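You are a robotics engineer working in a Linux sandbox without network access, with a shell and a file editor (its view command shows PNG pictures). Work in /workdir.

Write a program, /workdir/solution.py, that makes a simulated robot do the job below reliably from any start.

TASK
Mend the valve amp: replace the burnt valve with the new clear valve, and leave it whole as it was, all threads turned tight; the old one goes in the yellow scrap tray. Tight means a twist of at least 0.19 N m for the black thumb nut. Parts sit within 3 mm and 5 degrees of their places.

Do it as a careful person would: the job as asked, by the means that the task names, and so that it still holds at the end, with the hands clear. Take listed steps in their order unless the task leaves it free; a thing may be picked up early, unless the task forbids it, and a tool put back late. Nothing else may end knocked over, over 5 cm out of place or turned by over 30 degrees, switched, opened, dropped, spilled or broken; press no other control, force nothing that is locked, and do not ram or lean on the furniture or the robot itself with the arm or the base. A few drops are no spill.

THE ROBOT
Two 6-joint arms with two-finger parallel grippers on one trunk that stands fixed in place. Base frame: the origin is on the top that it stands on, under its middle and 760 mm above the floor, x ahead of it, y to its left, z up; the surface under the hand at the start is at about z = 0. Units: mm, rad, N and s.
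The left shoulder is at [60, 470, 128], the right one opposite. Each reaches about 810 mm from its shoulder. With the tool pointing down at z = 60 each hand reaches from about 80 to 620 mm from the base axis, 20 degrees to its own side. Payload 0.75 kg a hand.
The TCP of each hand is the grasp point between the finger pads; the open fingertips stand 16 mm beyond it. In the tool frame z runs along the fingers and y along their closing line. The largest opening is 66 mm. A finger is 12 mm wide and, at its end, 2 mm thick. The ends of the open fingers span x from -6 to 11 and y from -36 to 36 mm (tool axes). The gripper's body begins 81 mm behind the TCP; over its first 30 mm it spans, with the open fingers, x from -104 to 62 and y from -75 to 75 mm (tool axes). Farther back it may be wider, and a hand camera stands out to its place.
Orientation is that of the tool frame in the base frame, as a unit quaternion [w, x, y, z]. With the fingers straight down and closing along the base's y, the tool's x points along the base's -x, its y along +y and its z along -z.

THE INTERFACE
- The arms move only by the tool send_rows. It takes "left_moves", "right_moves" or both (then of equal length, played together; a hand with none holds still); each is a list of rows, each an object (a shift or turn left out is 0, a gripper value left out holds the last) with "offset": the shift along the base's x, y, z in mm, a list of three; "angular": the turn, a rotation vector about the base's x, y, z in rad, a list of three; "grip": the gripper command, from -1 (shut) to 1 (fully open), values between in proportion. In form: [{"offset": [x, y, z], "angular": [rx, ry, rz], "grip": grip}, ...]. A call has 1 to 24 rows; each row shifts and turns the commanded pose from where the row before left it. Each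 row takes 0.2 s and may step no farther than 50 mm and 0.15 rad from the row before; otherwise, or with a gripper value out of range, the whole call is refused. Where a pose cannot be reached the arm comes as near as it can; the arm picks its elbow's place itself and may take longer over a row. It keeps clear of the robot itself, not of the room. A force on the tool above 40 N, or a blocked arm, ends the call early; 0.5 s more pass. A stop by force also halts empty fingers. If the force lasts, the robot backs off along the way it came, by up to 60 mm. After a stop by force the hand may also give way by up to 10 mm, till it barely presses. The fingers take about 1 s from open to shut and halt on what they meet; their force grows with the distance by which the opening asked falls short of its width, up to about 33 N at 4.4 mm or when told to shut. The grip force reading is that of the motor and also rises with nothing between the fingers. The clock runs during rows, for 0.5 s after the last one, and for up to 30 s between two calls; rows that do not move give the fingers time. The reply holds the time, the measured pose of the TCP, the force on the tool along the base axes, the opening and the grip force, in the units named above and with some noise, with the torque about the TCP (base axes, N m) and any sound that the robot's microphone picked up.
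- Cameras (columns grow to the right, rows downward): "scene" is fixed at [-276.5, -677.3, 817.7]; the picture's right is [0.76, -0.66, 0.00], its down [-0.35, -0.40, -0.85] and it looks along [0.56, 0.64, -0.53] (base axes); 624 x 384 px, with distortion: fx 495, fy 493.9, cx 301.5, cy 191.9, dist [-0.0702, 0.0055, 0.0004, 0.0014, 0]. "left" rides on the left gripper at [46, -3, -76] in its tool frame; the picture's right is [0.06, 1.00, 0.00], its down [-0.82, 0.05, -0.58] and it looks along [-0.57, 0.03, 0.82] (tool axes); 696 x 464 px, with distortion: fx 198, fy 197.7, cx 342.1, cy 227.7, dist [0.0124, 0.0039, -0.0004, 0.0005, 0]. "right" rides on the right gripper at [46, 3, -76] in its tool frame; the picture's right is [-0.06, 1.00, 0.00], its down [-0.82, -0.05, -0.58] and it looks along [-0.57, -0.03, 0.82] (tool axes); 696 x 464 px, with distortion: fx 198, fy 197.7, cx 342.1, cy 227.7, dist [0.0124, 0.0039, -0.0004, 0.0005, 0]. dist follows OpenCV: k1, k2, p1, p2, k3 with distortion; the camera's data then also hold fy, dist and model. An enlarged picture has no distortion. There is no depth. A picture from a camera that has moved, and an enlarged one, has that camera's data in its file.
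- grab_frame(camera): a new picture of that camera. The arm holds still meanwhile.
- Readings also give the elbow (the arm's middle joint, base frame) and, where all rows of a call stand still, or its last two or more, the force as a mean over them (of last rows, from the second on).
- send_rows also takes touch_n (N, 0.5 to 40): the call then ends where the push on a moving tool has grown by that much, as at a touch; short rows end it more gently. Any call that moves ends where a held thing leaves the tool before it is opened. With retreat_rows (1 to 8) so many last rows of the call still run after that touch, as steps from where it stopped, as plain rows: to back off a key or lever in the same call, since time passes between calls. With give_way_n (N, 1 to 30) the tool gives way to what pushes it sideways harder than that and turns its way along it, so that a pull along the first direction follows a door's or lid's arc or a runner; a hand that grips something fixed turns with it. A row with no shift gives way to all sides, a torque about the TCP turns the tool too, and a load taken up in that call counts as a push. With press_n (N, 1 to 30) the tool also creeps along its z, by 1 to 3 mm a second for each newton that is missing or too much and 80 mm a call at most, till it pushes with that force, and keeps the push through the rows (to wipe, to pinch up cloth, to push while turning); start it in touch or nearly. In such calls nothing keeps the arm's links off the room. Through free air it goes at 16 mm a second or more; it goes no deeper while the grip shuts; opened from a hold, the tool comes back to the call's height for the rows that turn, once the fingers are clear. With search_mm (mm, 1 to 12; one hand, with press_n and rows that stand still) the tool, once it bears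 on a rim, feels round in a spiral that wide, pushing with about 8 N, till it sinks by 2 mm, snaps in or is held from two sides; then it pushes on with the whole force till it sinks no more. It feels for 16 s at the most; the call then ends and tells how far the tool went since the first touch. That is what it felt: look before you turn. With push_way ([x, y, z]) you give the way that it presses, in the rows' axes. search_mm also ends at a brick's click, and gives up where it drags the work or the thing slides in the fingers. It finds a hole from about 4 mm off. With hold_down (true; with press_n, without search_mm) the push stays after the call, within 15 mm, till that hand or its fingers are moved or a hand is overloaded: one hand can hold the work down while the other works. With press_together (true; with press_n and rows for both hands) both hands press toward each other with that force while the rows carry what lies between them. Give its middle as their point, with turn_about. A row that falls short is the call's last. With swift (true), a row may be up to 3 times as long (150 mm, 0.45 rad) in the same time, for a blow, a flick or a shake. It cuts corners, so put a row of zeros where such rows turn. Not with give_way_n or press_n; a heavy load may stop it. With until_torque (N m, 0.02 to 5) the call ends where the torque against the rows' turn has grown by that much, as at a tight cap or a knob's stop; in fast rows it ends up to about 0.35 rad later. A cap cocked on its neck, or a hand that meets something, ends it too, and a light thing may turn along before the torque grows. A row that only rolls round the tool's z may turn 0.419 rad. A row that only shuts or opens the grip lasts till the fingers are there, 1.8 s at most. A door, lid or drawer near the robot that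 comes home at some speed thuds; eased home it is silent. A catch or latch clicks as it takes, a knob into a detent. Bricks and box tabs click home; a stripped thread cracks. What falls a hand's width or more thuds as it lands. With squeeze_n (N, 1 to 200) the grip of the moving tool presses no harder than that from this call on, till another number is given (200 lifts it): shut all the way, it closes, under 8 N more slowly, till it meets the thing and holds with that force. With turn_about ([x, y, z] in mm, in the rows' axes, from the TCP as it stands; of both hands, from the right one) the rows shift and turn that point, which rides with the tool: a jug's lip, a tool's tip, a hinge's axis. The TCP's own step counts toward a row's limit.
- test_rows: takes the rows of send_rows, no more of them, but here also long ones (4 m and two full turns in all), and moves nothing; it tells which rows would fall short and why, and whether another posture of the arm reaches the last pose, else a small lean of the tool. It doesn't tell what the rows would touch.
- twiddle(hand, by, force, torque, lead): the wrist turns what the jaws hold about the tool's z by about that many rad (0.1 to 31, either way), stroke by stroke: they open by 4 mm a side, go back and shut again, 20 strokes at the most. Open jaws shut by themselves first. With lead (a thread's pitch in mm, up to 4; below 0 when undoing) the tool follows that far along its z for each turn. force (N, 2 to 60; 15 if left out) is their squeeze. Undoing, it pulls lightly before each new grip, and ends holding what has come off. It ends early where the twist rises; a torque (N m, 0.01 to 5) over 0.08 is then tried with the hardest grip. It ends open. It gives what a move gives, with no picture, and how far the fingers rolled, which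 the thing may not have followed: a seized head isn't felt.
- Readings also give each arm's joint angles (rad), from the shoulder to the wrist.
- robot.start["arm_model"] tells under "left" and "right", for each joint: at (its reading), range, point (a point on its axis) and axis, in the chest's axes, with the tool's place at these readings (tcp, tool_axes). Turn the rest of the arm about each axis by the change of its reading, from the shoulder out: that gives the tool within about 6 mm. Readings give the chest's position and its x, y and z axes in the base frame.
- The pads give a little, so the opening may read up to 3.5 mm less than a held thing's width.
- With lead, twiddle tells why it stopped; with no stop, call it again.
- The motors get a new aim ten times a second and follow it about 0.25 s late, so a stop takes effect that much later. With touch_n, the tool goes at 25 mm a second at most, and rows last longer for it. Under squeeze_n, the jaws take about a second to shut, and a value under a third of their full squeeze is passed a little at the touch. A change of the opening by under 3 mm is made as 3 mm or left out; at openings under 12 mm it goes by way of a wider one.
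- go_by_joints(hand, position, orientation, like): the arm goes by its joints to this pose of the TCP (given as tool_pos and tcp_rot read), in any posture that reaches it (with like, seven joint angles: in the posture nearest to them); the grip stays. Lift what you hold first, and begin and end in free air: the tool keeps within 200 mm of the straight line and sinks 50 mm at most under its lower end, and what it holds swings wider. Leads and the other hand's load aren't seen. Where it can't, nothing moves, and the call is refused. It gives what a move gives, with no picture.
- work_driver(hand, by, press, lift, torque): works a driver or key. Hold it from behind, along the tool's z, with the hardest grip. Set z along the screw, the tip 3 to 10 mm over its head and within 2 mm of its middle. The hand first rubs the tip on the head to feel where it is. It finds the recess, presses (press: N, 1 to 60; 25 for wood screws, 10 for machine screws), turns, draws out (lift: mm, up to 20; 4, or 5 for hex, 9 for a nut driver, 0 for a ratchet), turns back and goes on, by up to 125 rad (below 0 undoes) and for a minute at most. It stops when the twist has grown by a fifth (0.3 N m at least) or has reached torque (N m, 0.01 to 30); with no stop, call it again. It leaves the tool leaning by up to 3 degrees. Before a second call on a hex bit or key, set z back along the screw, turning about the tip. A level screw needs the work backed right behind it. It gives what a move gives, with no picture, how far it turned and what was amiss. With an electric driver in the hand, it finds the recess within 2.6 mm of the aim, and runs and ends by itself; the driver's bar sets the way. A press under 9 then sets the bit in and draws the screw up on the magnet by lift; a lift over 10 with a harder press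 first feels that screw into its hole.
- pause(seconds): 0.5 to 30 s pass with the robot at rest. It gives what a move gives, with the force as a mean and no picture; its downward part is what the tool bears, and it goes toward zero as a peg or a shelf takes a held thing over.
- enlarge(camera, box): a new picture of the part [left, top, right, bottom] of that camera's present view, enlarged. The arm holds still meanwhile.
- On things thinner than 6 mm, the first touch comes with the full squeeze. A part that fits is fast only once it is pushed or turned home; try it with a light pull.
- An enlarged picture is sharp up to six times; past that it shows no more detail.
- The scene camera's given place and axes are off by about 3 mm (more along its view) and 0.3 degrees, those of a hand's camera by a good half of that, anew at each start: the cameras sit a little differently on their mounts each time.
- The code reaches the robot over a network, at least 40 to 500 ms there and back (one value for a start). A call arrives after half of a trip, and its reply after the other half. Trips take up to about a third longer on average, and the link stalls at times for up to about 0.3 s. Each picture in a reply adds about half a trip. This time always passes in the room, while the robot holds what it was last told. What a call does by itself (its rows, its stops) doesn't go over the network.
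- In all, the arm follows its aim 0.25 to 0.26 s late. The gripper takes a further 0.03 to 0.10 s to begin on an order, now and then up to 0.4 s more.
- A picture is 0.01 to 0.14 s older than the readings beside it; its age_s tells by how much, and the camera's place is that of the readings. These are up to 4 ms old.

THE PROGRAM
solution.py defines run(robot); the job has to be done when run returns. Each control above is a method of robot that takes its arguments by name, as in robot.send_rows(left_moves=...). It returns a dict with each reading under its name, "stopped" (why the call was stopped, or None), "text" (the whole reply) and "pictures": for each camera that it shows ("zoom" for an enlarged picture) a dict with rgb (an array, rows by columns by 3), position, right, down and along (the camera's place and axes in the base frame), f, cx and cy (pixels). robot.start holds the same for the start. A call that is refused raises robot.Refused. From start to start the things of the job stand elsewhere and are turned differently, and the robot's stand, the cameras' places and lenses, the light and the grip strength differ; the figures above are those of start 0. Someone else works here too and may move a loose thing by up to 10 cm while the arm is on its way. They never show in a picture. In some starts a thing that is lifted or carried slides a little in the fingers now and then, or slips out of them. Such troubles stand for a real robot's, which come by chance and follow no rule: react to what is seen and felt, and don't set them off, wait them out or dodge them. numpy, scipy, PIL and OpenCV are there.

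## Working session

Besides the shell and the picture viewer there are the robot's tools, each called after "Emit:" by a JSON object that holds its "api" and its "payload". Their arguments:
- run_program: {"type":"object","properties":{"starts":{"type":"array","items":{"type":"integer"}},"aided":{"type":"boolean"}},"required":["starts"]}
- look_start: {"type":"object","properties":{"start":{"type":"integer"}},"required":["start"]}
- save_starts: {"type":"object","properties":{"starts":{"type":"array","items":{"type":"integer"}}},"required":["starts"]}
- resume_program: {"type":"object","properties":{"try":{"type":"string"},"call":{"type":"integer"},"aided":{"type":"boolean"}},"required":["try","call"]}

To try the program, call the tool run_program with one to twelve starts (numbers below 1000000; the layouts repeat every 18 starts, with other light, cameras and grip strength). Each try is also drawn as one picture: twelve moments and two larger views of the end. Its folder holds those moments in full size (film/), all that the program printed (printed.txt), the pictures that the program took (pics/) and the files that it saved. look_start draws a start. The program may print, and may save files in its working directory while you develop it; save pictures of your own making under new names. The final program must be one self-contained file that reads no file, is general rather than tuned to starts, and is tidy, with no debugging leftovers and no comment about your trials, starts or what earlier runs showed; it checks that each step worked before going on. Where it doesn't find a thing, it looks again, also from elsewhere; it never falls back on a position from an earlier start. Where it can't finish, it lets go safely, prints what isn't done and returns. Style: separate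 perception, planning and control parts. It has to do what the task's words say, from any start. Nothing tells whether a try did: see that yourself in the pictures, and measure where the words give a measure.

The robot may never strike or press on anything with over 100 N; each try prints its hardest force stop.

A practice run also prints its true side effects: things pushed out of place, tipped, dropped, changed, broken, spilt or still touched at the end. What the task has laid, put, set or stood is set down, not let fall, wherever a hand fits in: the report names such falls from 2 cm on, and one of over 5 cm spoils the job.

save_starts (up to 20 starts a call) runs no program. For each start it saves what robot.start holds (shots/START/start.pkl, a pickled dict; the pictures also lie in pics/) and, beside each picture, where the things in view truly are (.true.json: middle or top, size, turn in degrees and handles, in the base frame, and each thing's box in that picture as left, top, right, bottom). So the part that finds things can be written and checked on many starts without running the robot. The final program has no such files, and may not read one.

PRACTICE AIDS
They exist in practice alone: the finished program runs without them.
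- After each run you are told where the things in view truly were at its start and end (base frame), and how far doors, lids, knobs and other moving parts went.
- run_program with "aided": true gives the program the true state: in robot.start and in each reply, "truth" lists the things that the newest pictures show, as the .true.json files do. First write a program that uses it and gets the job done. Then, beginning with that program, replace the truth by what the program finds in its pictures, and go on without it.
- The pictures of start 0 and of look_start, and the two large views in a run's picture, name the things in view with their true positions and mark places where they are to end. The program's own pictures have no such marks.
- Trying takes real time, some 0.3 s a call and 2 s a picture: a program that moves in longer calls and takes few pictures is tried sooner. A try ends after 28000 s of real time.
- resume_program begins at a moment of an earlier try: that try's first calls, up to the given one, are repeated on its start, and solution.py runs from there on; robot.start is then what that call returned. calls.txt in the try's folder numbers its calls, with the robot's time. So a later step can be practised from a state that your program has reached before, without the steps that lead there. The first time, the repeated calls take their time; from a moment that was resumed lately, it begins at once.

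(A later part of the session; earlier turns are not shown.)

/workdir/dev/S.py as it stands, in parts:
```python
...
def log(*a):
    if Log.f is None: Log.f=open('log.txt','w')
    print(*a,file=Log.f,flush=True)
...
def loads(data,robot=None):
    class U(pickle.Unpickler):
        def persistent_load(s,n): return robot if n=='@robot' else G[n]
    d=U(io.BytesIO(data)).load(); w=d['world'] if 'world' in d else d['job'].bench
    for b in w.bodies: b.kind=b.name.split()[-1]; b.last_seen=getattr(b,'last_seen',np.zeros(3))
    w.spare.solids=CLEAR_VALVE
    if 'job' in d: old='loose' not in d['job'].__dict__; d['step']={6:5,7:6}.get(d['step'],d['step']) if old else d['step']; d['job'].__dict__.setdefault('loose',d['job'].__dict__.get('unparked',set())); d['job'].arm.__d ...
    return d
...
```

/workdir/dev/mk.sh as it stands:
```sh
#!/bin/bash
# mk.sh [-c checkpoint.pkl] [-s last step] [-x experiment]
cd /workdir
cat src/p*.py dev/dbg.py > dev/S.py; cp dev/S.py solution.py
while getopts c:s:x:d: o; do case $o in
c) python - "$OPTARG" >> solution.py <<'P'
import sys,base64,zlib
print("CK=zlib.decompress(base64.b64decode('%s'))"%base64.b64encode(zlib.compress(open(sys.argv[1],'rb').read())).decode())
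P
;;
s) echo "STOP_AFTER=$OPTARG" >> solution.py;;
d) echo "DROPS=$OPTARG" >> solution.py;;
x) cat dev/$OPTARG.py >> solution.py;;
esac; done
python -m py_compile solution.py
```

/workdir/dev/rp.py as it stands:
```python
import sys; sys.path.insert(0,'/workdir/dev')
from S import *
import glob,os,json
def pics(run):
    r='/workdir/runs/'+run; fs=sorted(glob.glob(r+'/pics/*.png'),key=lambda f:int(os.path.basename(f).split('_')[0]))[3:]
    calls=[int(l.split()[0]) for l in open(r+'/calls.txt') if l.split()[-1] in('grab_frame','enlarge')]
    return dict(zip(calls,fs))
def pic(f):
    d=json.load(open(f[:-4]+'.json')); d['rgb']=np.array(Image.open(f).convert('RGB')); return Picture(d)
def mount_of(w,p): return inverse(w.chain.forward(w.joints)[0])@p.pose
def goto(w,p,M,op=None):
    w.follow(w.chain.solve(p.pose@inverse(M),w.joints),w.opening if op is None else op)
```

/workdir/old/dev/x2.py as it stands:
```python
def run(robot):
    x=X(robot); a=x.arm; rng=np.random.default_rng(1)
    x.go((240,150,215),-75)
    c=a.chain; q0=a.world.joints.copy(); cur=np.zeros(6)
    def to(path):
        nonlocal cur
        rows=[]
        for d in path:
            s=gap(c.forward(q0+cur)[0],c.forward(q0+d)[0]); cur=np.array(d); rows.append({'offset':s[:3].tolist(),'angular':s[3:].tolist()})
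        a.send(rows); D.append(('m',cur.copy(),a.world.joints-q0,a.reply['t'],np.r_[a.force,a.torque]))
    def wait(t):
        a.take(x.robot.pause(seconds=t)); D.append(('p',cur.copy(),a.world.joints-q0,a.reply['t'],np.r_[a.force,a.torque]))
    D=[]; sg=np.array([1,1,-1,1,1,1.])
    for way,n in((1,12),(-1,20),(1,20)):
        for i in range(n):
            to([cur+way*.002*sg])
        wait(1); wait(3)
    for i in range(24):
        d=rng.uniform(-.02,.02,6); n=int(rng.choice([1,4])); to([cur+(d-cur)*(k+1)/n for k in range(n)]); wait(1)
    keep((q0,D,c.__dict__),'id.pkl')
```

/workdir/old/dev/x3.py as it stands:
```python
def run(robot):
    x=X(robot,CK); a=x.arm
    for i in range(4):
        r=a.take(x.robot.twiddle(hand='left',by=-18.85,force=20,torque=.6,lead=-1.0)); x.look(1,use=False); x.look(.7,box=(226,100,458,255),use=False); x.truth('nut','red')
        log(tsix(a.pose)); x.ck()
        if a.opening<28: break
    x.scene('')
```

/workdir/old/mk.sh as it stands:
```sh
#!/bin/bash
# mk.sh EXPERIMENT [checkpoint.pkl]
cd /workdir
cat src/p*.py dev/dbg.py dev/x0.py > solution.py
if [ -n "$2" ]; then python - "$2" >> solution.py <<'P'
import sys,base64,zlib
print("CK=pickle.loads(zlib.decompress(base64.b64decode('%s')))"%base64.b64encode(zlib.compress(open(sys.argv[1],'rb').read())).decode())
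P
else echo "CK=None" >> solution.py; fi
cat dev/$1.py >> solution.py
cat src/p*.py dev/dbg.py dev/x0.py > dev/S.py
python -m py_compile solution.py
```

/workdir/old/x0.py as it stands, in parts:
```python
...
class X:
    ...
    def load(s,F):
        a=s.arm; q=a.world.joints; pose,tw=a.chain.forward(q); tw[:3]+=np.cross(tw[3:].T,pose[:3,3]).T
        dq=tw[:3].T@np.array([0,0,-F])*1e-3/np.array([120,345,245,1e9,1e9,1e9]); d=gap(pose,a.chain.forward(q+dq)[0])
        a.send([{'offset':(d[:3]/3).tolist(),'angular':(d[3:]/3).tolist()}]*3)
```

```bash
cd /workdir && ls -d runs/*/log.txt | wc -l; for f in $(grep -l "STEP 10" runs/*/log.txt | tail -22); do echo -n "$(dirname $f | cut -d/ -f2): "; awk '/== STEP 10/{f=1} f' $f | grep "turned" | awk '{printf "%s/%s ", $2, $4}' | sed 's/0\././g'; echo; done | cut -c1-420
```

```text
115
039_start109: 5.678/.12 5.674/.08 5.660/.04 5.668/.11 5.658/.09 5.663/.08 2.691/.06 .140/.07 .150/.06 .146/.10 .153/.13 .152/.10 .149/.17 .149/.28 .062/.35 .072/.47 
039_start110: 5.691/.07 5.668/.06 5.675/.05 5.673/.05 5.646/.08 5.667/.08 2.663/.06 .148/.10 .149/.09 .150/.09 .152/.10 .147/.04 .150/.16 .144/.23 .070/.32 .068/.38 .069/.47 
039_start111: 5.665/.07 5.689/.11 5.672/.10 5.673/.07 5.676/.12 5.670/.09 2.638/.06 .144/.07 .148/.07 .153/.10 .148/.10 .155/.05 .147/.07 .148/.13 .145/.27 .071/.34 .066/.43 
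039_start112: 5.667/.09 5.657/.08 5.676/.08 5.673/.08 5.663/.10 5.667/.04 2.691/.08 .139/.10 .155/.05 .143/.09 .149/.06 .148/.07 .153/.15 .151/.06 .147/.29 .069/.29 .064/.41 .072/.41 .070/.50 
039_start113: 5.681/.10 5.662/.10 5.677/.09 5.676/.07 5.679/.08 5.666/.08 2.635/.10 .134/.10 .155/.10 .145/.04 .159/.08 .151/.08 .153/.13 .139/.20 .075/.25 .066/.34 .065/.43 
039_start114: 5.655/.07 5.664/.02 5.684/.07 5.664/.05 5.665/.06 5.662/.14 2.688/.05 .147/.06 .148/.06 .156/.13 .142/.10 .153/.09 .147/.15 .148/.23 .073/.19 .065/.27 .072/.32 .059/.38 .076/.46 
039_start115: 5.687/.12 5.662/.05 5.663/.07 5.675/.09 5.659/.10 5.666/.07 2.674/.04 .142/.05 .150/.09 .147/.11 .157/.11 .143/.07 .149/.12 .149/.14 .150/.31 .066/.31 .074/.25 .072/.06 .146/.34 .063/.41 .071/.49 
044_start203: 5.675/.07 5.660/.07 5.664/.12 5.665/.10 5.665/.13 5.662/.10 2.697/.10 .140/.08 .144/.08 .159/.06 .152/.07 .145/.13 .148/.17 .072/.15 .146/.29 .069/.37 .071/.45 
045_start101: 
048_start101: 
049_start101: 5.673/.08 5.674/.07 5.667/.06 5.677/.06 5.677/.09 5.679/.08 2.639/.05 .142/.09 .150/.09 .144/.10 .146/.08 .149/.08 .150/.15 .142/.24 .071/.30 .069/.35 .076/.28 .070/.19 .074/.08 .140/.39 .066/.46 
057_start106: 5.661/.07 5.650/.06 5.681/.06 5.664/.02 5.678/.04 5.670/.01 2.684/.02 .145/.05 .152/.06 .144/.08 .153/.07 .149/.06 .158/.07 .141/.17 .073/.21 .068/.32 .064/.41 
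057_start108: 
059_start108: 
067_start215: 5.671/.08 5.657/.09 5.682/.10 5.655/.09 5.684/.05 5.666/.05 2.674/.08 .143/.09 .153/.07 .153/.06 .147/.06 .149/.08 .153/.05 .146/.12 .145/.26 .071/.32 .068/.38 .078/.30 .062/.25 .078/.11 .143/.42 
067_start218: 5.646/.05 5.670/.05 5.672/.10 5.665/.12 5.673/.07 5.665/.07 2.688/.09 .137/.09 .151/.08 .152/.07 .149/.10 .154/.09 .149/.12 .140/.23 .069/.38 .066/.37 .067/.47 
067_start221: 5.668/.10 5.651/.10 5.651/.08 5.662/.07 5.678/.10 5.676/.11 2.701/.10 .146/.09 .144/.07 .150/.08 .153/.09 .149/.12 .147/.14 .147/.28 .065/.36 .071/.41 .071/.53 
067_start222: 5.675/.06 5.669/.07 5.664/.09 5.679/.06 5.679/.03 5.671/.13 2.656/.02 .139/.06 .146/.10 .152/.10 .154/.07 .150/.10 .144/.24 .066/.31 .077/.04 .147/.27 .068/.34 .072/.39 .059/.47 
069_start223: 5.671/.09 5.678/.06 5.678/.08 5.669/.04 5.672/.06 5.674/.05 2.647/.10 .136/.10 .153/.10 .147/.12 .154/.09 .153/.07 .141/.17 .147/.27 .068/.34 .069/.45 
069_start224: 5.672/.07 5.676/.09 5.671/.08 5.689/.08 5.678/.06 5.674/.08 2.629/.08 .140/.07 .146/.06 .150/.09 .151/.09 .158/.07 .141/.15 .154/.21 .071/.23 .069/.29 .062/.37 .069/.41 .073/.31 .082/.07 .138/.20 .068/.33 .063/.42 
069_start229: 5.672/.04 5.677/.08 5.681/.04 5.671/.07 5.668/.06 5.667/.08 2.645/.05 .146/.08 .151/.04 .155/.05 .144/.03 .157/.08 .141/.13 .147/.22 .071/.30 .064/.27 .070/.38 .067/.45 
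069_start231: 5.680/.09 5.668/.05 5.674/.01 5.676/.05 5.654/.08 5.675/.07 2.659/.05 .142/.10 .147/.07 .145/.07 .157/.08 .150/.08 .147/.05 .147/.07 .153/.13 .144/.27 .073/.32 .065/.40 .066/.46 
```

```bash
cd /workdir && cat src/p5_control.py
```

```text
# ======================================================================================
# Control
# ======================================================================================

class Friction:
    """Learns how far each joint comes to rest off its order: its sag, plus its play in the way that it last went."""

    PLAY = np.array([4.5, 11.0, 9.0, 2.5, 2.5, 3.0]) * 1e-3
    SCATTER = np.array([2.0, 3.0, 3.0, 1.5, 1.5, 1.5]) * 1e-3
    CHANGE = np.array([0.005, 0.04, 0.03, 0.005, 0.02, 0.005])
    BOUNDS = (-0.035, 0.0), (0.025, 0.02)

    def __init__(self):
        self.state = np.column_stack([np.zeros(6), self.PLAY])
        self.cov = np.array([np.diag([0.015, 0.3 * play]) ** 2 for play in self.PLAY])

    def lag(self, way):
        return self.state[:, 0] + way * self.state[:, 1]

    def explains(self, lag, way):
        return lag is not None and abs(lag - self.lag(way)).max() < 0.06

    def learn(self, lag, way, distance):
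        for joint, (state, cov) in enumerate(zip(self.state, self.cov)):
            cov += np.diag([7e-4 + self.CHANGE[joint] * distance, self.PLAY[joint] * (0.02 + 0.2 * distance)]) ** 2
            if way[joint]:
                row = np.array([1, way[joint]])
                gain = cov @ row / (row @ cov @ row + self.SCATTER[joint] ** 2)
                state[:] = np.clip(state + gain * (lag[joint] - row @ state), *self.BOUNDS)
                cov -= np.outer(gain, row @ cov)


class Arm:
    """Moves one hand to true poses, by way of the bench's estimate of the reading errors.

    The big joints stick and slip, so the last millimetres are made sideways by the wrist alone,
    and up and down by the shoulder alone.
    """

    SHOULDER, WRIST = [1], [3, 4, 5]
    STIFFNESS = np.array([120, 250, 260, np.inf, np.inf, np.inf])
    WRIST_RANGE = 2.85
    CONTACT = 18.0

    def __init__(self, robot, side):
        self.robot, self.side, self.chain = robot, side, Chain(robot.start, side)
        self.command = self.read_pose(robot.start)
        self.whole = Picture(robot.start["pictures"][side])
        self.bench = Bench(self.chain, inverse(self.command) @ self.whole.pose)
        self.friction, self.trim, self.shut = Friction(), np.zeros(6), False
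        self.take(robot.start)
        self.bench.calibrate(self.whole)

    def read_pose(self, reply):
        return quaternion_frame(reply[self.side + "_tcp_rot"], reply[self.side + "_tool_pos"])

    def take(self, reply):
        rough = np.array(reply[self.side + "_joint angles"])[self.chain.live]
        joints = self.chain.solve(self.read_pose(reply), rough)
        self.reply, self.opening = reply, reply[self.side + "_opening"]
        self.bench.follow(rough if joints is None else joints, self.opening)

    @property
    def joints(self):
        return self.bench.joints

    @property
    def pose(self):
        return self.bench.pose(self.bench.hand)

    @property
    def twist(self):
        """The torque against a roll that tightens, friction included."""
        return -self.command[:3, 2] @ self.reply[self.side + "_torque"]

    @property
    def push(self):
        return self.reply[self.side + "_wrist_force"][2]

    def heard(self, sound):
        return sound in str(self.reply.get("heard", ""))

    def call(self, control, **arguments):
        try:
            return getattr(self.robot, control)(**arguments)
        except self.robot.Refused as refusal:
            raise Trouble(f"the robot refused a call ({refusal})") from refusal

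    def sync(self):
        """Orders the present pose outright, so that the order is known exactly. Needs free air."""
        pose, posture = self.chain.forward(self.joints)[0], list(self.reply[self.side + "_joint angles"])
        self.take(self.call("go_by_joints", hand=self.side, position=pose[:3, 3].tolist(),
                            orientation=quaternion_of(pose).tolist(), like=posture))
        self.command = pose

    def lag(self):
        orders = self.chain.solve(self.command, self.joints)
        return None if orders is None else orders - self.joints

    def rows_to(self, orders, least=1):
        rows, last = [], self.command
        for joints in orders:
            pose = self.chain.forward(joints)[0]
            step, last = gap(last, pose), pose
            count = int(np.ceil(max(norm(step[:3]) / 48, norm(step[3:]) / 0.145, least)))
            rows += [{"offset": (step[:3] / count).tolist(), "angular": (step[3:] / count).tolist()}] * count
        return rows

    def send(self, rows, **options):
        """Plays the rows; True if they ran to their end."""
        for first in range(0, len(rows), 24):
            batch = rows[first:first + 24]
            self.take(self.call("send_rows", **{self.side + "_moves": batch}, **options))
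            if self.reply["stopped"]:
                self.command = self.read_pose(self.reply)
                return False
            for row in batch:
                self.command = moved(self.command, np.r_[row.get("offset", (0, 0, 0)), row.get("angular", (0, 0, 0))])
        return True

    def drive(self, path, free=True):
        """Goes through these joint readings. A free move must meet nothing; its miss teaches the joints' friction."""
        before, anchor, way, orders = self.joints, self.joints, np.zeros(6), []
        for joints in path:
            if not self.chain.allows(joints):
                raise Trouble("a pose is out of the arm's reach")
            going = abs(joints - anchor) > 8e-4
            way, anchor = np.where(going, np.sign(joints - anchor), way), np.where(going, joints, anchor)
            orders.append(joints + self.friction.lag(way))
        self.trim = np.zeros(6)
        arrived = self.send(self.rows_to(orders, 2 / len(orders)))
        if free:
            if not arrived or self.push > self.CONTACT or not self.friction.explains(self.lag(), way):
                raise Trouble("the hand was held up on its way")
            self.friction.learn(self.lag(), way, norm((self.joints - before)[:3]))

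    def joints_for(self, pose, near=None):
        joints = self.bench.joints_for(pose, self.joints if near is None else near)
        if joints is None:
            raise Trouble("a pose is out of the arm's reach")
        return joints

    def follow(self, poses, free=True):
        path = [self.joints]
        for pose in poses:
            path.append(self.joints_for(pose, path[-1]))
        self.drive(path[1:], free)

    def glide(self, goal, step, free=True):
        """Goes straight to the goal, by this many mm a row."""
        start = self.pose
        way = gap(start, goal)
        count = int(np.ceil(max(norm(way[:3]) / step, norm(way[3:]) / 0.1, 1)))
        self.follow([moved(start, way * k / count) for k in range(1, count + 1)], free)

    def fine_steps(self, goal, tip):
        """The turns of shoulder and of wrist that bring a tool point to its place, and how far each moves it."""
        pose, twists = self.chain.forward(self.joints)
        twists[:3] += np.cross(twists[3:].T, apply(pose, tip)).T
        task, used = twists[[0, 1, 2, 5]] * np.c_[[1, 1, 1, 60]], self.SHOULDER + self.WRIST
        step = np.zeros(6)
        step[used] = np.linalg.solve(task[:, used], task @ (self.joints_for(goal) - self.joints))
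        shoulder = step * np.isin(range(6), self.SHOULDER)
        return shoulder, norm(task @ shoulder), step - shoulder, norm(task @ (step - shoulder))

    def settle(self, goal, tolerance, tip=(0, 0, 0), above=0.0):
        """Brings a tool point to its place at the goal, or so far above it that the shoulder alone takes it there."""
        shoulder, _, _, _ = self.fine_steps(goal, tip)
        lift = self.fine_steps(raised(goal, above), tip)[0] - shoulder
        for _ in range(3):
            shoulder, _, wrist, _ = self.fine_steps(goal, tip)
            rest = self.joints_for(goal) - self.joints - shoulder - wrist
            if norm(rest[[0, 2]]) < 0.009:
                break
            self.drive([self.joints + shoulder + wrist + rest + lift])
        for _ in range(5):
            shoulder, _, wrist, beside = self.fine_steps(goal, tip)
            high = abs(self.pose[2, 3] - goal[2, 3] - above) > 1 + above / 5
            if beside < tolerance and not high:
                break
            self.drive([self.joints + wrist + high * (shoulder + lift)])

    def sink(self, depth):
        """Lowers the hand slowly by the shoulder alone."""
        shoulder = self.fine_steps(raised(self.pose, -depth), (0, 0, 0))[0]
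        shares = np.linspace(0, 1, 2 + int(depth / 1.5))[1:]
        self.drive([self.joints + shoulder * share for share in shares], free=False)

    def bear(self, line, force):
        """Pushes down with this force (pulls up with a negative one) while keeping to the line of a pose."""
        joints = self.joints_for(raised(line, self.pose[2, 3] - line[2, 3]))
        self.trim = (self.trim + 0.8 * (joints - self.joints)) if force else np.zeros(6)
        give = self.chain.torques(joints, -force * UP) / self.STIFFNESS
        return self.send(self.rows_to([joints + self.friction.lag(0) + self.trim + give], 2))

    def relax(self):
        """Takes all push off the hand where it is."""
        return self.bear(self.pose, 0)

    def rise(self, height, **options):
        """Shifts straight up, or down, by plain rows, which need no exact knowledge of the order."""
        count = int(np.ceil(abs(height) / 10))
        return self.send([{"offset": [0.0, 0.0, float(height / count)]}] * count, **options) if count else True

    def roll(self, angle, step=0.41, **options):
        """Rolls about the tool's axis, positive to tighten."""
        count = int(np.ceil(abs(angle) / step))
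        return self.send([{"angular": (self.command[:3, 2] * angle / count).tolist()}] * count, **options)

    def roll_to(self, wrist, **options):
        return abs(self.joints[5] - wrist) < 0.02 or self.roll(self.joints[5] - wrist, **options)

    def grip(self, opening, **options):
        self.shut = opening == 0
        return self.send([{"grip": float(np.clip(opening / 33 - 1, -1, 1))}], **options)

    def picture(self):
        self.whole = Picture(self.call("grab_frame", camera=self.side)["pictures"][self.side])
        return self.whole

    def close_up(self, point, zoom=3.0):
        """An enlarged picture round a point of the view, of which a whole picture has just been taken."""
        half = self.whole.size / zoom / 2
        pixel = self.whole.project(apply(inverse(self.bench.pose(self.bench.camera)), point))
        centre = np.clip(pixel, half, self.whole.size - half)
        box = [int(v) for v in (*(centre - half), *(centre + half))]
        picture = Picture(self.call("enlarge", camera=self.side, box=box)["pictures"]["zoom"])
        picture.lens = frame(self.whole.pose[:3, :3].T @ picture.pose[:3, :3])
        return picture
```

```bash
cd /workdir/dev && cat > t_y.py <<'E'
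import glob,json,os,numpy as np,sys
for r in sys.argv[1:]:
    fs=sorted(glob.glob('/workdir/runs/%s/pics/*left.json'%r),key=lambda f:int(os.path.basename(f).split('_')[0]))
    out=[]
    for f in fs:
        d=json.load(open(f)); p=np.array(d['position']); y=np.degrees(np.arctan2(d['right'][1],d['right'][0]))
        out.append((int(os.path.basename(f).split('_')[0]),p,y))
    print(r)
    for k,(n,p,y) in enumerate(out):
        near=[o[1][1]>375 for o in out[max(k-1,0):k+2]]
        if any(near) and k>1: print('  ',n,np.round(p),round(y),end=';')
    print()
E
python t_y.py 083_start240 083_start241 083_start245
```

```text
083_start240
   10 [227. 143. 400.] 99;   102 [254.  17. 285.] -169;   107 [185. 426. 146.] 86;   114 [184. 423. 144.] 84;   119 [207. 267. 279.] 54;   191 [264. 205. 290.] -154;   195 [226. 427. 141.] 86;   202 [226. 426. 143.] 85;   206 [238. 200. 268.] 9;   336 [237. 202. 275.] 9;   339 [185. 425. 143.] 84;   343 [184. 426. 109.] 84;   347 [187. 425. 134.] 84;   349 [215.  98. 281.] 40;   445 [202.  81. 281.] 65;   449 [227. 428. 142.] 84;   454 [224. 428. 109.] 84;   458 [233. 428. 142.] 83;   460 [204. 276. 284.] 54;
083_start241
   87 [251.  17. 290.] -169;   92 [189. 437. 144.] 72;   99 [195. 434. 144.] 72;   104 [206. 275. 279.] 49;   168 [261. 204. 290.] -153;   172 [229. 426. 144.] 87;   179 [230. 424. 141.] 87;   183 [237. 202. 268.] 4;   315 [239. 203. 274.] 4;   318 [191. 430. 142.] 79;   323 [190. 429. 108.] 79;   328 [190. 429. 140.] 80;   330 [216. 100. 283.] 33;   417 [208.  93. 284.] 49;   421 [232. 430. 144.] 79;   425 [231. 430. 109.] 80;   429 [231. 430. 136.] 80;   431 [208. 277. 285.] 49;
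083_start245
   89 [247.  11. 286.] -170;   94 [187. 426. 140.] 85;   101 [187. 426. 142.] 84;   106 [203. 270. 278.] 51;   176 [260. 197. 294.] -156;   180 [227. 427. 143.] 84;   187 [230. 425. 141.] 84;   191 [234. 197. 264.] 6;   324 [236. 196. 270.] 6;   327 [188. 430. 141.] 81;   332 [186. 428. 107.] 81;   337 [186. 429. 136.] 80;   339 [211.  94. 277.] 36;   432 [194.  70. 280.] 74;   436 [228. 429. 143.] 81;   440 [229. 427. 106.] 81;   446 [231. 426. 136.] 81;   449 [200. 270. 283.] 52;
```

```bash
cd /workdir && python - <<'E'
import glob,re
for f in sorted(glob.glob('runs/*/log.txt')):
    s=open(f).read()
    for m in re.finditer(r'== STEP (\d+) screw(.*?)(?=== STEP|\Z)',s,re.S):
        b=m.group(2); t=[(float(a),float(c)) for a,c in re.findall(r'turned (\S+) twist (\S+)',b)]
        y=re.findall(r'T black thumb nut \[.*?\] (\S+)',b)
        if len(t)>9 and y:
            tot=0
            for a,c in t:
                tot+=a
                if a<1 and c>0.24: break
            print(f.split('/')[1],m.group(1),'yaw at insert',y[-1],'angle to rise %.0f'%(tot*57.3),'=> yaw at rise %.0f'%((float(y[-1])-tot*57.3+180)%360-180))
E
```

```text
030_start3 9 yaw at insert -127.0 angle to rise 2165 => yaw at rise -132
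030_start3 10 yaw at insert -160.0 angle to rise 2178 => yaw at rise -178
030_start4 9 yaw at insert -124.0 angle to rise 2166 => yaw at rise -130
030_start4 10 yaw at insert -157.0 angle to rise 2165 => yaw at rise -162
030_start5 9 yaw at insert -138.0 angle to rise 2162 => yaw at rise -140
030_start5 10 yaw at insert -155.0 angle to rise 2161 => yaw at rise -156
030_start6 9 yaw at insert -147.0 angle to rise 2205 => yaw at rise 168
030_start6 10 yaw at insert -148.0 angle to rise 2179 => yaw at rise -167
030_start7 9 yaw at insert -125.0 angle to rise 2157 => yaw at rise -122
030_start7 10 yaw at insert -159.0 angle to rise 2174 => yaw at rise -173
030_start8 9 yaw at insert -131.0 angle to rise 2170 => yaw at rise -141
030_start8 10 yaw at insert -162.0 angle to rise 2173 => yaw at rise -175
031_start11 9 yaw at insert -130.0 angle to rise 2161 => yaw at rise -131
031_start11 10 yaw at insert -154.0 angle to rise 2170 => yaw at rise -164
031_start12 9 yaw at insert -146.0 angle to rise 2160 => yaw at rise -146
031_start12 10 yaw at insert -154.0 angle to rise 2169 => yaw at rise -163
031_start13 9 yaw at insert -125.0 angle to rise 2178 => yaw at rise -143
031_start13 10 yaw at insert -161.0 angle to rise 2170 => yaw at rise -171
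031_start15 9 yaw at insert -125.0 angle to rise 2170 => yaw at rise -135
031_start15 10 yaw at insert -153.0 angle to rise 2170 => yaw at rise -163
031_start16 9 yaw at insert -124.0 angle to rise 2161 => yaw at rise -125
031_start16 10 yaw at insert -154.0 angle to rise 2157 => yaw at rise -151
031_start40 9 yaw at insert -123.0 angle to rise 2161 => yaw at rise -124
031_start40 10 yaw at insert -161.0 angle to rise 2170 => yaw at rise -171
031_start9 9 yaw at insert -125.0 angle to rise 2166 => yaw at rise -131
031_start9 10 yaw at insert -147.0 angle to rise 2161 => yaw at rise -148
033_start10 9 yaw at insert -139.0 angle to rise 2179 => yaw at rise -158
033_start10 10 yaw at insert -156.0 angle to rise 2174 => yaw at rise -170
033_start14 9 yaw at insert -144.0 angle to rise 2199 => yaw at rise 177
033_start14 10 yaw at insert -155.0 angle to rise 2171 => yaw at rise -166
033_start17 9 yaw at insert -126.0 angle to rise 2170 => yaw at rise -136
033_start17 10 yaw at insert -143.0 angle to rise 2169 => yaw at rise -152
036_start101 9 yaw at insert -127.0 angle to rise 2161 => yaw at rise -128
036_start101 10 yaw at insert -169.0 angle to rise 2208 => yaw at rise 143
036_start103 9 yaw at insert -131.0 angle to rise 2169 => yaw at rise -140
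036_start103 10 yaw at insert -141.0 angle to rise 2174 => yaw at rise -155
036_start104 9 yaw at insert -171.0 angle to rise 2166 => yaw at rise -177
036_start104 10 yaw at insert -155.0 angle to rise 2162 => yaw at rise -157
036_start105 9 yaw at insert -141.0 angle to rise 2169 => yaw at rise -150
036_start105 10 yaw at insert -136.0 angle to rise 2161 => yaw at rise -137
036_start106 9 yaw at insert -127.0 angle to rise 2165 => yaw at rise -132
036_start106 10 yaw at insert -141.0 angle to rise 2174 => yaw at rise -155
036_start107 9 yaw at insert -126.0 angle to rise 2209 => yaw at rise -175
036_start107 10 yaw at insert -148.0 angle to rise 2175 => yaw at rise -163
036_start108 9 yaw at insert -126.0 angle to rise 2165 => yaw at rise -131
036_start108 10 yaw at insert -138.0 angle to rise 2165 => yaw at rise -143
039_start102 9 yaw at insert -132.0 angle to rise 2229 => yaw at rise 159
039_start102 10 yaw at insert -142.0 angle to rise 2162 => yaw at rise -144
039_start109 9 yaw at insert -122.0 angle to rise 2169 => yaw at rise -131
039_start109 10 yaw at insert -155.0 angle to rise 2162 => yaw at rise -157
039_start110 9 yaw at insert -144.0 angle to rise 2161 => yaw at rise -145
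039_start110 10 yaw at insert -159.0 angle to rise 2166 => yaw at rise -165
039_start111 9 yaw at insert -146.0 angle to rise 2166 => yaw at rise -152
039_start111 10 yaw at insert -146.0 angle to rise 2170 => yaw at rise -156
039_start112 9 yaw at insert -141.0 angle to rise 2165 => yaw at rise -146
039_start112 10 yaw at insert -165.0 angle to rise 2170 => yaw at rise -175
039_start113 9 yaw at insert -130.0 angle to rise 2179 => yaw at rise -149
039_start113 10 yaw at insert -140.0 angle to rise 2165 => yaw at rise -145
039_start114 9 yaw at insert -124.0 angle to rise 2178 => yaw at rise -142
039_start114 10 yaw at insert -126.0 angle to rise 2169 => yaw at rise -135
039_start115 9 yaw at insert -130.0 angle to rise 2170 => yaw at rise -140
039_start115 10 yaw at insert -134.0 angle to rise 2170 => yaw at rise -144
044_start203 9 yaw at insert -123.0 angle to rise 2157 => yaw at rise -120
044_start203 10 yaw at insert -150.0 angle to rise 2166 => yaw at rise -156
045_start101 9 yaw at insert -108.0 angle to rise 2169 => yaw at rise -117
049_start101 10 yaw at insert -45.0 angle to rise 2165 => yaw at rise -50
057_start106 9 yaw at insert 143.0 angle to rise 2170 => yaw at rise 133
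057_start106 10 yaw at insert 110.0 angle to rise 2170 => yaw at rise 100
057_start108 9 yaw at insert -124.0 angle to rise 2162 => yaw at rise -126
067_start215 9 yaw at insert -126.0 angle to rise 2161 => yaw at rise -127
067_start215 10 yaw at insert -141.0 angle to rise 2170 => yaw at rise -151
067_start218 9 yaw at insert -124.0 angle to rise 2178 => yaw at rise -142
067_start218 10 yaw at insert -157.0 angle to rise 2165 => yaw at rise -162
067_start221 9 yaw at insert -137.0 angle to rise 2170 => yaw at rise -147
067_start221 10 yaw at insert -147.0 angle to rise 2162 => yaw at rise -149
067_start222 9 yaw at insert -128.0 angle to rise 2161 => yaw at rise -129
067_start222 10 yaw at insert -124.0 angle to rise 2157 => yaw at rise -121
069_start223 9 yaw at insert -132.0 angle to rise 2166 => yaw at rise -138
069_start223 10 yaw at insert -153.0 angle to rise 2161 => yaw at rise -154
069_start224 9 yaw at insert -124.0 angle to rise 2170 => yaw at rise -134
069_start224 10 yaw at insert -138.0 angle to rise 2170 => yaw at rise -148
069_start229 9 yaw at insert -141.0 angle to rise 2178 => yaw at rise -159
069_start229 10 yaw at insert -141.0 angle to rise 2166 => yaw at rise -147
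069_start231 9 yaw at insert -127.0 angle to rise 2235 => yaw at rise 158
069_start231 10 yaw at insert -136.0 angle to rise 2178 => yaw at rise -154
```

```bash
cd /workdir && ls dev/x*.py; grep -l "tip_flat" runs/*/log.txt; for f in dev/x3.py dev/x2.py; do echo "--- $f"; head -40 $f | cut -c1-200; done
```

```text
dev/x1.py
dev/x2.py
dev/x3.py
dev/x4.py
dev/x5.py
dev/x6.py
--- dev/x3.py
def EXPERIMENT(job):
    arm=job.arm; arm.sync(); r=arm.robot.r; sh=arm.chain.shoulder; out=[]
    for bear in(-15,-40,-65):
      for d in(110,125,140,155,170,185,200):
        for yaw,lean in[(0,0),(45,0),(90,0),(-90,0),(150,0),(0,-18),(0,-36),(0,18)]:
            p=np.r_[sh[:2],0]+d*heading_way(bear*DEG); goal=frame(None,p)@fingertips_at(3,(bear+yaw)*DEG,lean*DEG)
            g=gap(arm.command,raised(goal,200)); rows=[{'offset':(g[:3]/4).tolist(),'angular':(g[3:]/4).tolist()}]*4+[{'offset':[0,0,-10]}]*20
            t=r.test_rows(left_moves=rows); out.append((bear,d,yaw,lean,goal,t['text']))
    pickle.dump((sh,out),open('probe.pkl','wb'))
--- dev/x2.py
def EXPERIMENT(job):
    arm=job.arm; arm.sync(); job.survey(); sc=Picture(arm.robot.start['pictures']['scene']); out=[]
    p=np.array([200,60,300.]); a=np.arctan2(*(p-sc.pose[:3,3])[1::-1])
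    job.travel(pointing_down(p,a-np.pi/2)); arm.grip(40); job.look()
    for k in range(4):
        c=sc.project(apply(inverse(sc.pose),apply(arm.pose,(0,0,-70))))
        r=arm.call('enlarge',camera='scene',box=[int(c[0]-78),int(c[1]-60),int(c[0]+78),int(c[1]+60)])
        out.append((r['pictures']['zoom'],arm.pose))
        if k<3: arm.roll([np.pi/2,-np.pi,-np.pi/2.2][k])
    pickle.dump(out,open('hand.pkl','wb'))
```

```bash
cd /workdir && grep -H -B1 "T black thumb nut .* 9[0-9]$\|T black thumb nut .* 8[0-9]$\|T black thumb nut .* 7[0-9]$\|T black thumb nut .* 6[0-9]$" runs/*/log.txt | grep "T black" | awk -F: '{print $1}' | uniq -c; grep -H "TEST" runs/0[56]*/log.txt | cut -c1-100 | tail -30
```

```text
      1 runs/047_start103/log.txt-   T black thumb nut [240.0, 242.0, 158.0] -90.0 0
      1 runs/047_start103/log.txt
      1 runs/047_start103/log.txt-   T black thumb nut [240.0, 242.0, 158.0] -90.0 0
      1 runs/047_start103/log.txt
      1 runs/047_start103/log.txt-   T black thumb nut [240.0, 245.0, 158.0] -90.0 0
      1 runs/047_start103/log.txt
      1 runs/047_start103/log.txt-   T black thumb nut [239.0, 246.0, 158.0] -90.0 0
      1 runs/047_start103/log.txt
      1 runs/047_start103/log.txt-   T black thumb nut [239.0, 249.0, 158.0] -90.0 0
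      1 runs/047_start103/log.txt
      1 runs/047_start103/log.txt-   T black thumb nut [239.0, 249.0, 158.0] -90.0 0
      1 runs/047_start103/log.txt
      6 runs/048_start101/log.txt
      1 runs/049_start101/log.txt
      1 runs/050_start103/log.txt-   T black thumb nut [240.0, 242.0, 158.0] -90.0 0
      1 runs/050_start103/log.txt
runs/053_start115/log.txt:** TEST mid 0.15
runs/054_start115/log.txt:** TEST mid 0.7
runs/055_start115/log.txt:** TEST mid 0.75
runs/057_start105/log.txt:** TEST mid 0.487624554919267
runs/057_start105/log.txt:** TEST mid 0.9422911597027511
runs/057_start106/log.txt:** TEST mid 0.25389501444599494
runs/057_start106/log.txt:** TEST mid 0.6367782581454681
runs/057_start107/log.txt:** TEST mid 0.5808459446966847
runs/057_start107/log.txt:** TEST mid 0.7429599200419943
runs/057_start108/log.txt:** TEST mid 0.6536649943241246
runs/057_start108/log.txt:** TEST mid 0.9211005579377867
```

```bash
cd /workdir && grep -n "TEST\|confirm\|== STEP\|TROUBLE\|^- [a-z_]*$" runs/049_start101/log.txt | grep -v "travel\|regrip" | head -30 | cut -c1-150; grep -A1 "confirm" runs/049_start101/log.txt | head; grep -m3 "^#" runs/049_start101/log.txt | cut -c1-80; ls runs/049_start101 runs/048_start101 | grep "ck\|c.pkl"; tail -c 600 runs/049_start101/solution.py | cut -c1-300; tail -c 500 runs/057_start105/solution.py
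```

```text
1:== STEP 10 screw the second thumb nut tight call 436
2:- spot
13:- spot
24:- spot
28:   confirm True [237.2 304.7 23.9 75.4 -65.4 75.1] mid [238.0 298.8 23.8]
32:- topple
33:- reach
53:- reach
54:- spot
65:- spot
76:- spot
87:- spot
98:- spot
102:   confirm True [246.1 282.6 10.9 0.1 -0.3 -0.0] mid [246.0 282.5 16.9]
122:- lift
129:- park
139:- release
149:- reach
165:- lift
172:- insert
402:== STEP 11 take the hand away call 609
   confirm True [237.2 304.7 23.9 75.4 -65.4 75.1] mid [238.0 298.8 23.8]
   T black thumb nut [237.0, 296.0, 23.0] 7.0 90
--
   confirm True [246.1 282.6 10.9 0.1 -0.3 -0.0] mid [246.0 282.5 16.9]
   T black thumb nut [242.0, 279.0, 17.0] 29.0 180
#437 look board:74/0.99 amp:93/0.90 guard:208/0.86 nut0:32/0.56 | hand [-17.4 2.
#443 7r [10.5 144.1 -39.7] 0.01 t 622.7 p [256.7 291.8 288.9] J6 0.785 F [1.9 -2
#444 look board:86/0.99 amp:106/0.76 guard:222/0.99 nut0:33/0.70 | hand [-8.1 14
L438c.pkl
L439c.pkl
L440c.pkl
L441c.pkl
L442c.pkl
L445c.pkl
L446c.pkl
L447c.pkl
L448c.pkl
L449c.pkl
L452c.pkl
L453c.pkl
L454c.pkl
L455c.pkl
L461c.pkl
L462c.pkl
L463c.pkl
L479c.pkl
L480c.pkl
L481c.pkl
L482c.pkl
L488c.pkl
L489c.pkl
L490c.pkl
L491c.pkl
L503c.pkl
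L515c.pkl
ck436.pkl
ck459.pkl
ck486.pkl
ck501.pkl
ck513.pkl
L438c.pkl
L439c.pkl
L440c.pkl
L441c.pkl
L442c.pkl
L445c.pkl
L446c.pkl
L447c.pkl
L448c.pkl
L449c.pkl
L452c.pkl
L453c.pkl
L465c.pkl
L466c.pkl
L467c.pkl
L468c.pkl
L469c.pkl
L472c.pkl
L473c.pkl
L474c.pkl
L475c.pkl
L476c.pkl
L479c.pkl
L480c.pkl
L481c.pkl
L482c.pkl
L483c.pkl
L486c.pkl
L487c.pkl
L488c.pkl
L489c.pkl
L490c.pkl
L493c.pkl
L494c.pkl
ck436.pkl
ck609.pkl
LQTyhklwaHivt05vrTUBv9RS4/TZ+2HPG4SC2PRk99z7EefB3OZwv5CwEXg/5f3hunf9z3fAUvrjEuzq7+5Oo8n6evn4yLI5xG/FD11Ym8IhWShIiUsov3aBW2sl9MWa8ocucMbs1x78OmLeT355N0ON81Rq3T/sZUjkz70c1zdMXgGe/n6c0fKgBsm6BDMY7L3878ZsZfavHf6TWnX/yzGL/OvecFa+H8eMffyletFlQ/3pK2T77GA/zDdoHHfb5G6J3FkdDT95wUtmQ52/3ae+Nwrq/zATOIzkQqP6yXpT
ot.start
        Job.__new__=lambda cls,r: job; Job.__init__=lambda s,r: None
    else: spy=Spy(robot)
    try:
        if EXPERIMENT: EXPERIMENT(job if CK else Job(spy))
        else: plain_run(spy)
    except SystemError: pass
    except Exception: log(traceback.format_exc()); print(traceback.format_exc()[-600:])
    log('cpu',time.process_time()-t0)
DROPS={int(s):('mid',float(np.random.default_rng().uniform(0.05,0.97))) for s in np.random.default_rng().choice([1,2,6,7,9,10],2,replace=False)}
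```

```bash
cd /workdir && bash dev/mk.sh -c runs/048_start101/ck436.pkl && echo built
```

```text
built
```

Emit:
{"api": "resume_program", "payload": {"try": "048_start101", "call": 436, "aided": true}}

```text
start 101: the program ran to its end; ended at 1065 s after 529 calls; force stops 0; side effects: none; picture: runs/084_start101/film.png
truly, at the start (base frame, mm): red valve amp middle [258.0, 150.0, 88.0], turned -90.0 degrees; steel valve guard middle [240.0, 150.0, 146.0], turned -90.0 degrees; clear valve middle [240.0, 186.0, 103.0], turned -90.0 degrees; clear valve middle [220.0, -35.0, 54.0], turned -90.0 degrees; black thumb nut middle [240.0, 242.0, 158.0], turned -90.0 degrees; black thumb nut middle [240.0, 58.0, 158.0], turned -90.0 degrees; burnt valve middle [240.0, 114.0, 103.0], turned -90.0 degrees; amp scrap top [309.0, -82.0, 15.0], turned -90.0 degrees; music box lid middle [268.0, -630.0, 80.0], turned to -0.0 degrees (shut 0.0, open 100.0); coffee mill crank middle [490.0, -383.0, 101.0], turned to 0.0 degrees (shut 0.0, open 360.0); coffee bean jar middle [470.0, -470.0, 50.0], turned -90.0 degrees; valve amp leaflet middle [464.0, 356.0, 133.0], turned -90.0 degrees; coffee pot middle [270.0, -263.0, 45.0], turned 90.0 degrees; music box crank middle [280.0, -657.0, 40.0], turned to 0.0 degrees (shut 0.0, open 360.0); music box middle [270.0, -630.0, 38.0], turned -90.0 degrees; tea glass middle [450.0, -620.0, 43.0], turned 90.0 degrees
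truly, at the end (base frame, mm): red valve amp middle [258.0, 150.0, 88.0], turned -90.0 degrees; steel valve guard middle [240.0, 150.0, 146.0], turned -90.0 degrees; clear valve middle [240.0, 186.0, 103.0], turned -90.0 degrees; clear valve middle [240.0, 114.0, 103.0], turned -89.0 degrees; black thumb nut middle [240.0, 58.0, 158.0], turned -117.0 degrees; burnt valve middle [308.0, -77.0, 31.0], turned -173.0 degrees; amp scrap top [309.0, -82.0, 15.0], turned -90.0 degrees; music box lid middle [268.0, -630.0, 80.0], turned to -0.0 degrees (shut 0.0, open 100.0); coffee mill crank middle [490.0, -383.0, 101.0], turned to 0.0 degrees (shut 0.0, open 360.0); repair work board middle [265.0, 150.0, 13.0], turned -90.0 degrees; coffee bean jar middle [470.0, -470.0, 50.0], turned -90.0 degrees; yellow scrap tray middle [309.0, -82.0, 22.0], turned -90.0 degrees; coffee pot middle [270.0, -263.0, 45.0], turned 90.0 degrees; music box crank middle [280.0, -657.0, 40.0], turned to 0.0 degrees (shut 0.0, open 360.0); music box middle [270.0, -630.0, 38.0], turned -90.0 degrees; tea glass middle [450.0, -620.0, 43.0], turned 90.0 degrees
truly, parts that move: music box lid turns from 0 (shut) to 100 (open) degrees: -0 at the start, -0 to -0 on the way, -0 at the end; coffee mill crank turns from 0 (shut) to 360 (open) degrees: 0 at the start, 0 to 0 on the way, 0 at the end; music box crank turns from 0 (shut) to 360 (open) degrees: 0 at the start, 0 to 0 on the way, 0 at the end; soda stand head slides from 0 (shut) to 150 (open) mm: 0 at the start, 0 to 0 on the way, 0 at the end; soda siphon stand gas button slides from 0 (shut) to 6 (open) mm: -0 at the start, -0 to -0 on the way, -0 at the end
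Trouble: the thumb nut is nowhere to be seen.
Trouble: the thumb nut is nowhere to be seen.
Trouble: the thumb nut is nowhere to be seen.
Trouble: the thumb nut is nowhere to be seen.
Trouble: the thumb nut is nowhere to be seen.
Not done: screw the second thumb nut tight; take the hand away.
```

```bash
cd /workdir && cat src/p*.py > solution.py; grep -v "lag\|settled" runs/084_start101/log.txt | head -40 | cut -c1-200; cd dev; python - <<'E'
from rp import *
import collections
c=collections.Counter()
for f in sorted(glob.glob('/workdir/runs/084_start101/L*.pkl'))[:60]:
    d=loads(open(f,'rb').read())
    for t in d['truth'] or []:
        if 'nut' in t['name']: c[(tuple(t['centre']),t['yaw'],t['tilt'])]+=1
print(c)
E
```

```text
== STEP 10 screw the second thumb nut tight call 436
- spot
#437 look board:74/0.99 amp:93/0.88 guard:208/0.83 nut0:32/0.59 | hand [-17.4 2.2 317.3 0.5 0.1 -0.4] corr [0.1 0.0 0.0 -0.0 0.0 -0.0]
   not shown nut1 77/0.00
   patches nut1 ['[215 237 69]', '[242 178 160]', '[213 157 69]', '[220 112 69]']
   not shown nut1 104/0.17
   not shown nut1 132/0.26
   not shown nut1 86/0.21
   not shown nut1 106/0.26
- travel
#443 7r [10.5 144.1 -39.7] 0.01 t 622.7 p [257.3 292.2 289.2] J6 0.784 F [2.0 -2.0 1.8] T [-0.04 0.07 0.07] op 66.0 0.1  
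- spot
#444 look board:86/0.98 amp:106/0.86 guard:222/0.99 nut0:33/0.67 | hand [-7.7 142.7 279.3 -0.5 -0.5 0.1] corr [0.3 0.3 0.1 0.0 -0.1 -0.0]
   not shown nut1 95/0.00
   patches nut1 ['[200 288 19]', '[305 378 19]', '[270 373 19]', '[218 231 69]']
   not shown nut1 53/0.21
   not shown nut1 49/0.06
   not shown nut1 102/0.00
   not shown nut1 98/0.24
- travel
#450 4r [-37.1 -4.6 -0.6] -0.00 t 628.0 p [221.8 289.5 289.7] J6 0.885 F [2.3 -2.4 2.4] T [-0.01 -0.03 -0.07] op 66.0 0.1  
- spot
#451 look board:93/0.96 amp:69/0.68 guard:194/0.96 nut0:33/0.61 | hand [-43.0 140.1 279.9 0.0 0.4 0.0] corr [0.2 0.2 0.2 0.1 -0.0 0.0]
   not shown nut1 91/0.00
   patches nut1 ['[240 303 19]', '[220 214 69]', '[185 368 19]', '[223 71 69]']
   confirm True [237.0 304.5 23.5 74.7 -64.8 75.6] mid [237.9 298.5 23.6]
   T black thumb nut [237.0, 296.0, 23.0] 7.0 90
   T black thumb nut [240.0, 58.0, 158.0] -117.0 0
   offset nut1 59.1 -128.5 89.2
- shove
- reach
- travel
#454 16r [17.9 28.8 -218.7] 0.90 t 634.0 p [236.6 318.8 74.4] J6 1.199 F [0.7 -0.5 1.5] T [0.04 0.04 0.01] op 66.0 0.0  
#455 1r [0.0 0.0 0.0] 0.00 g0 t 636.9 p [236.7 318.7 73.1] J6 1.199 F [0.9 -0.8 1.0] T [-0.01 0.01 -0.02] op 0.0 4.4  
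#456 look board:18/1.00 amp:102/0.82 nut1:15/0.67 | hand [-28.0 168.7 62.6 -14.9 10.8 52.2] corr [0.1 0.8 -0.4 0.1 -0.1 0.0]
#457 look board:11/1.00 amp:29/1.00 nut1:48/0.69 | hand [-28.0 168.6 62.4 -14.9 10.8 52.2] corr [0.0 -0.1 -0.2 -0.1 -0.0 0.0]
#458 3r [-3.0 -2.4 -17.5] -0.02 t 638.9 p [235.2 317.1 56.8] J6 1.162 F [0.6 -0.2 1.5] T [0.08 0.05 0.02] op 0.0 4.8  
#459 3r [1.5 2.5 -16.7] 0.01 t 640.1 p [234.9 318.2 39.9] J6 1.134 F [0.6 -0.9 2.0] T [0.02 0.04 0.02] op 0.0 4.6  
#460 look board:17/1.00 amp:57/0.88 nut1:17/0.82 | hand [-29.9 167.9 29.2 -15.0 10.8 51.8] corr [-0.2 0.2 -0.2 -0.0 -0.0 -0.0]
#461 9r [9.0 -31.1 4.1] 0.00 t 642.9 p [241.6 292.1 40.7] J6 1.204 F [-2.7 1.8 0.2] T [0.01 0.02 -0.11] op 0.0 4.4  
Counter({((240.0, 58.0, 158.0), -117.0, 0): 60, ((242.0, 288.0, 17.0), 18.0, 180): 39, ((237.0, 296.0, 23.0), 7.0, 90): 21})
```

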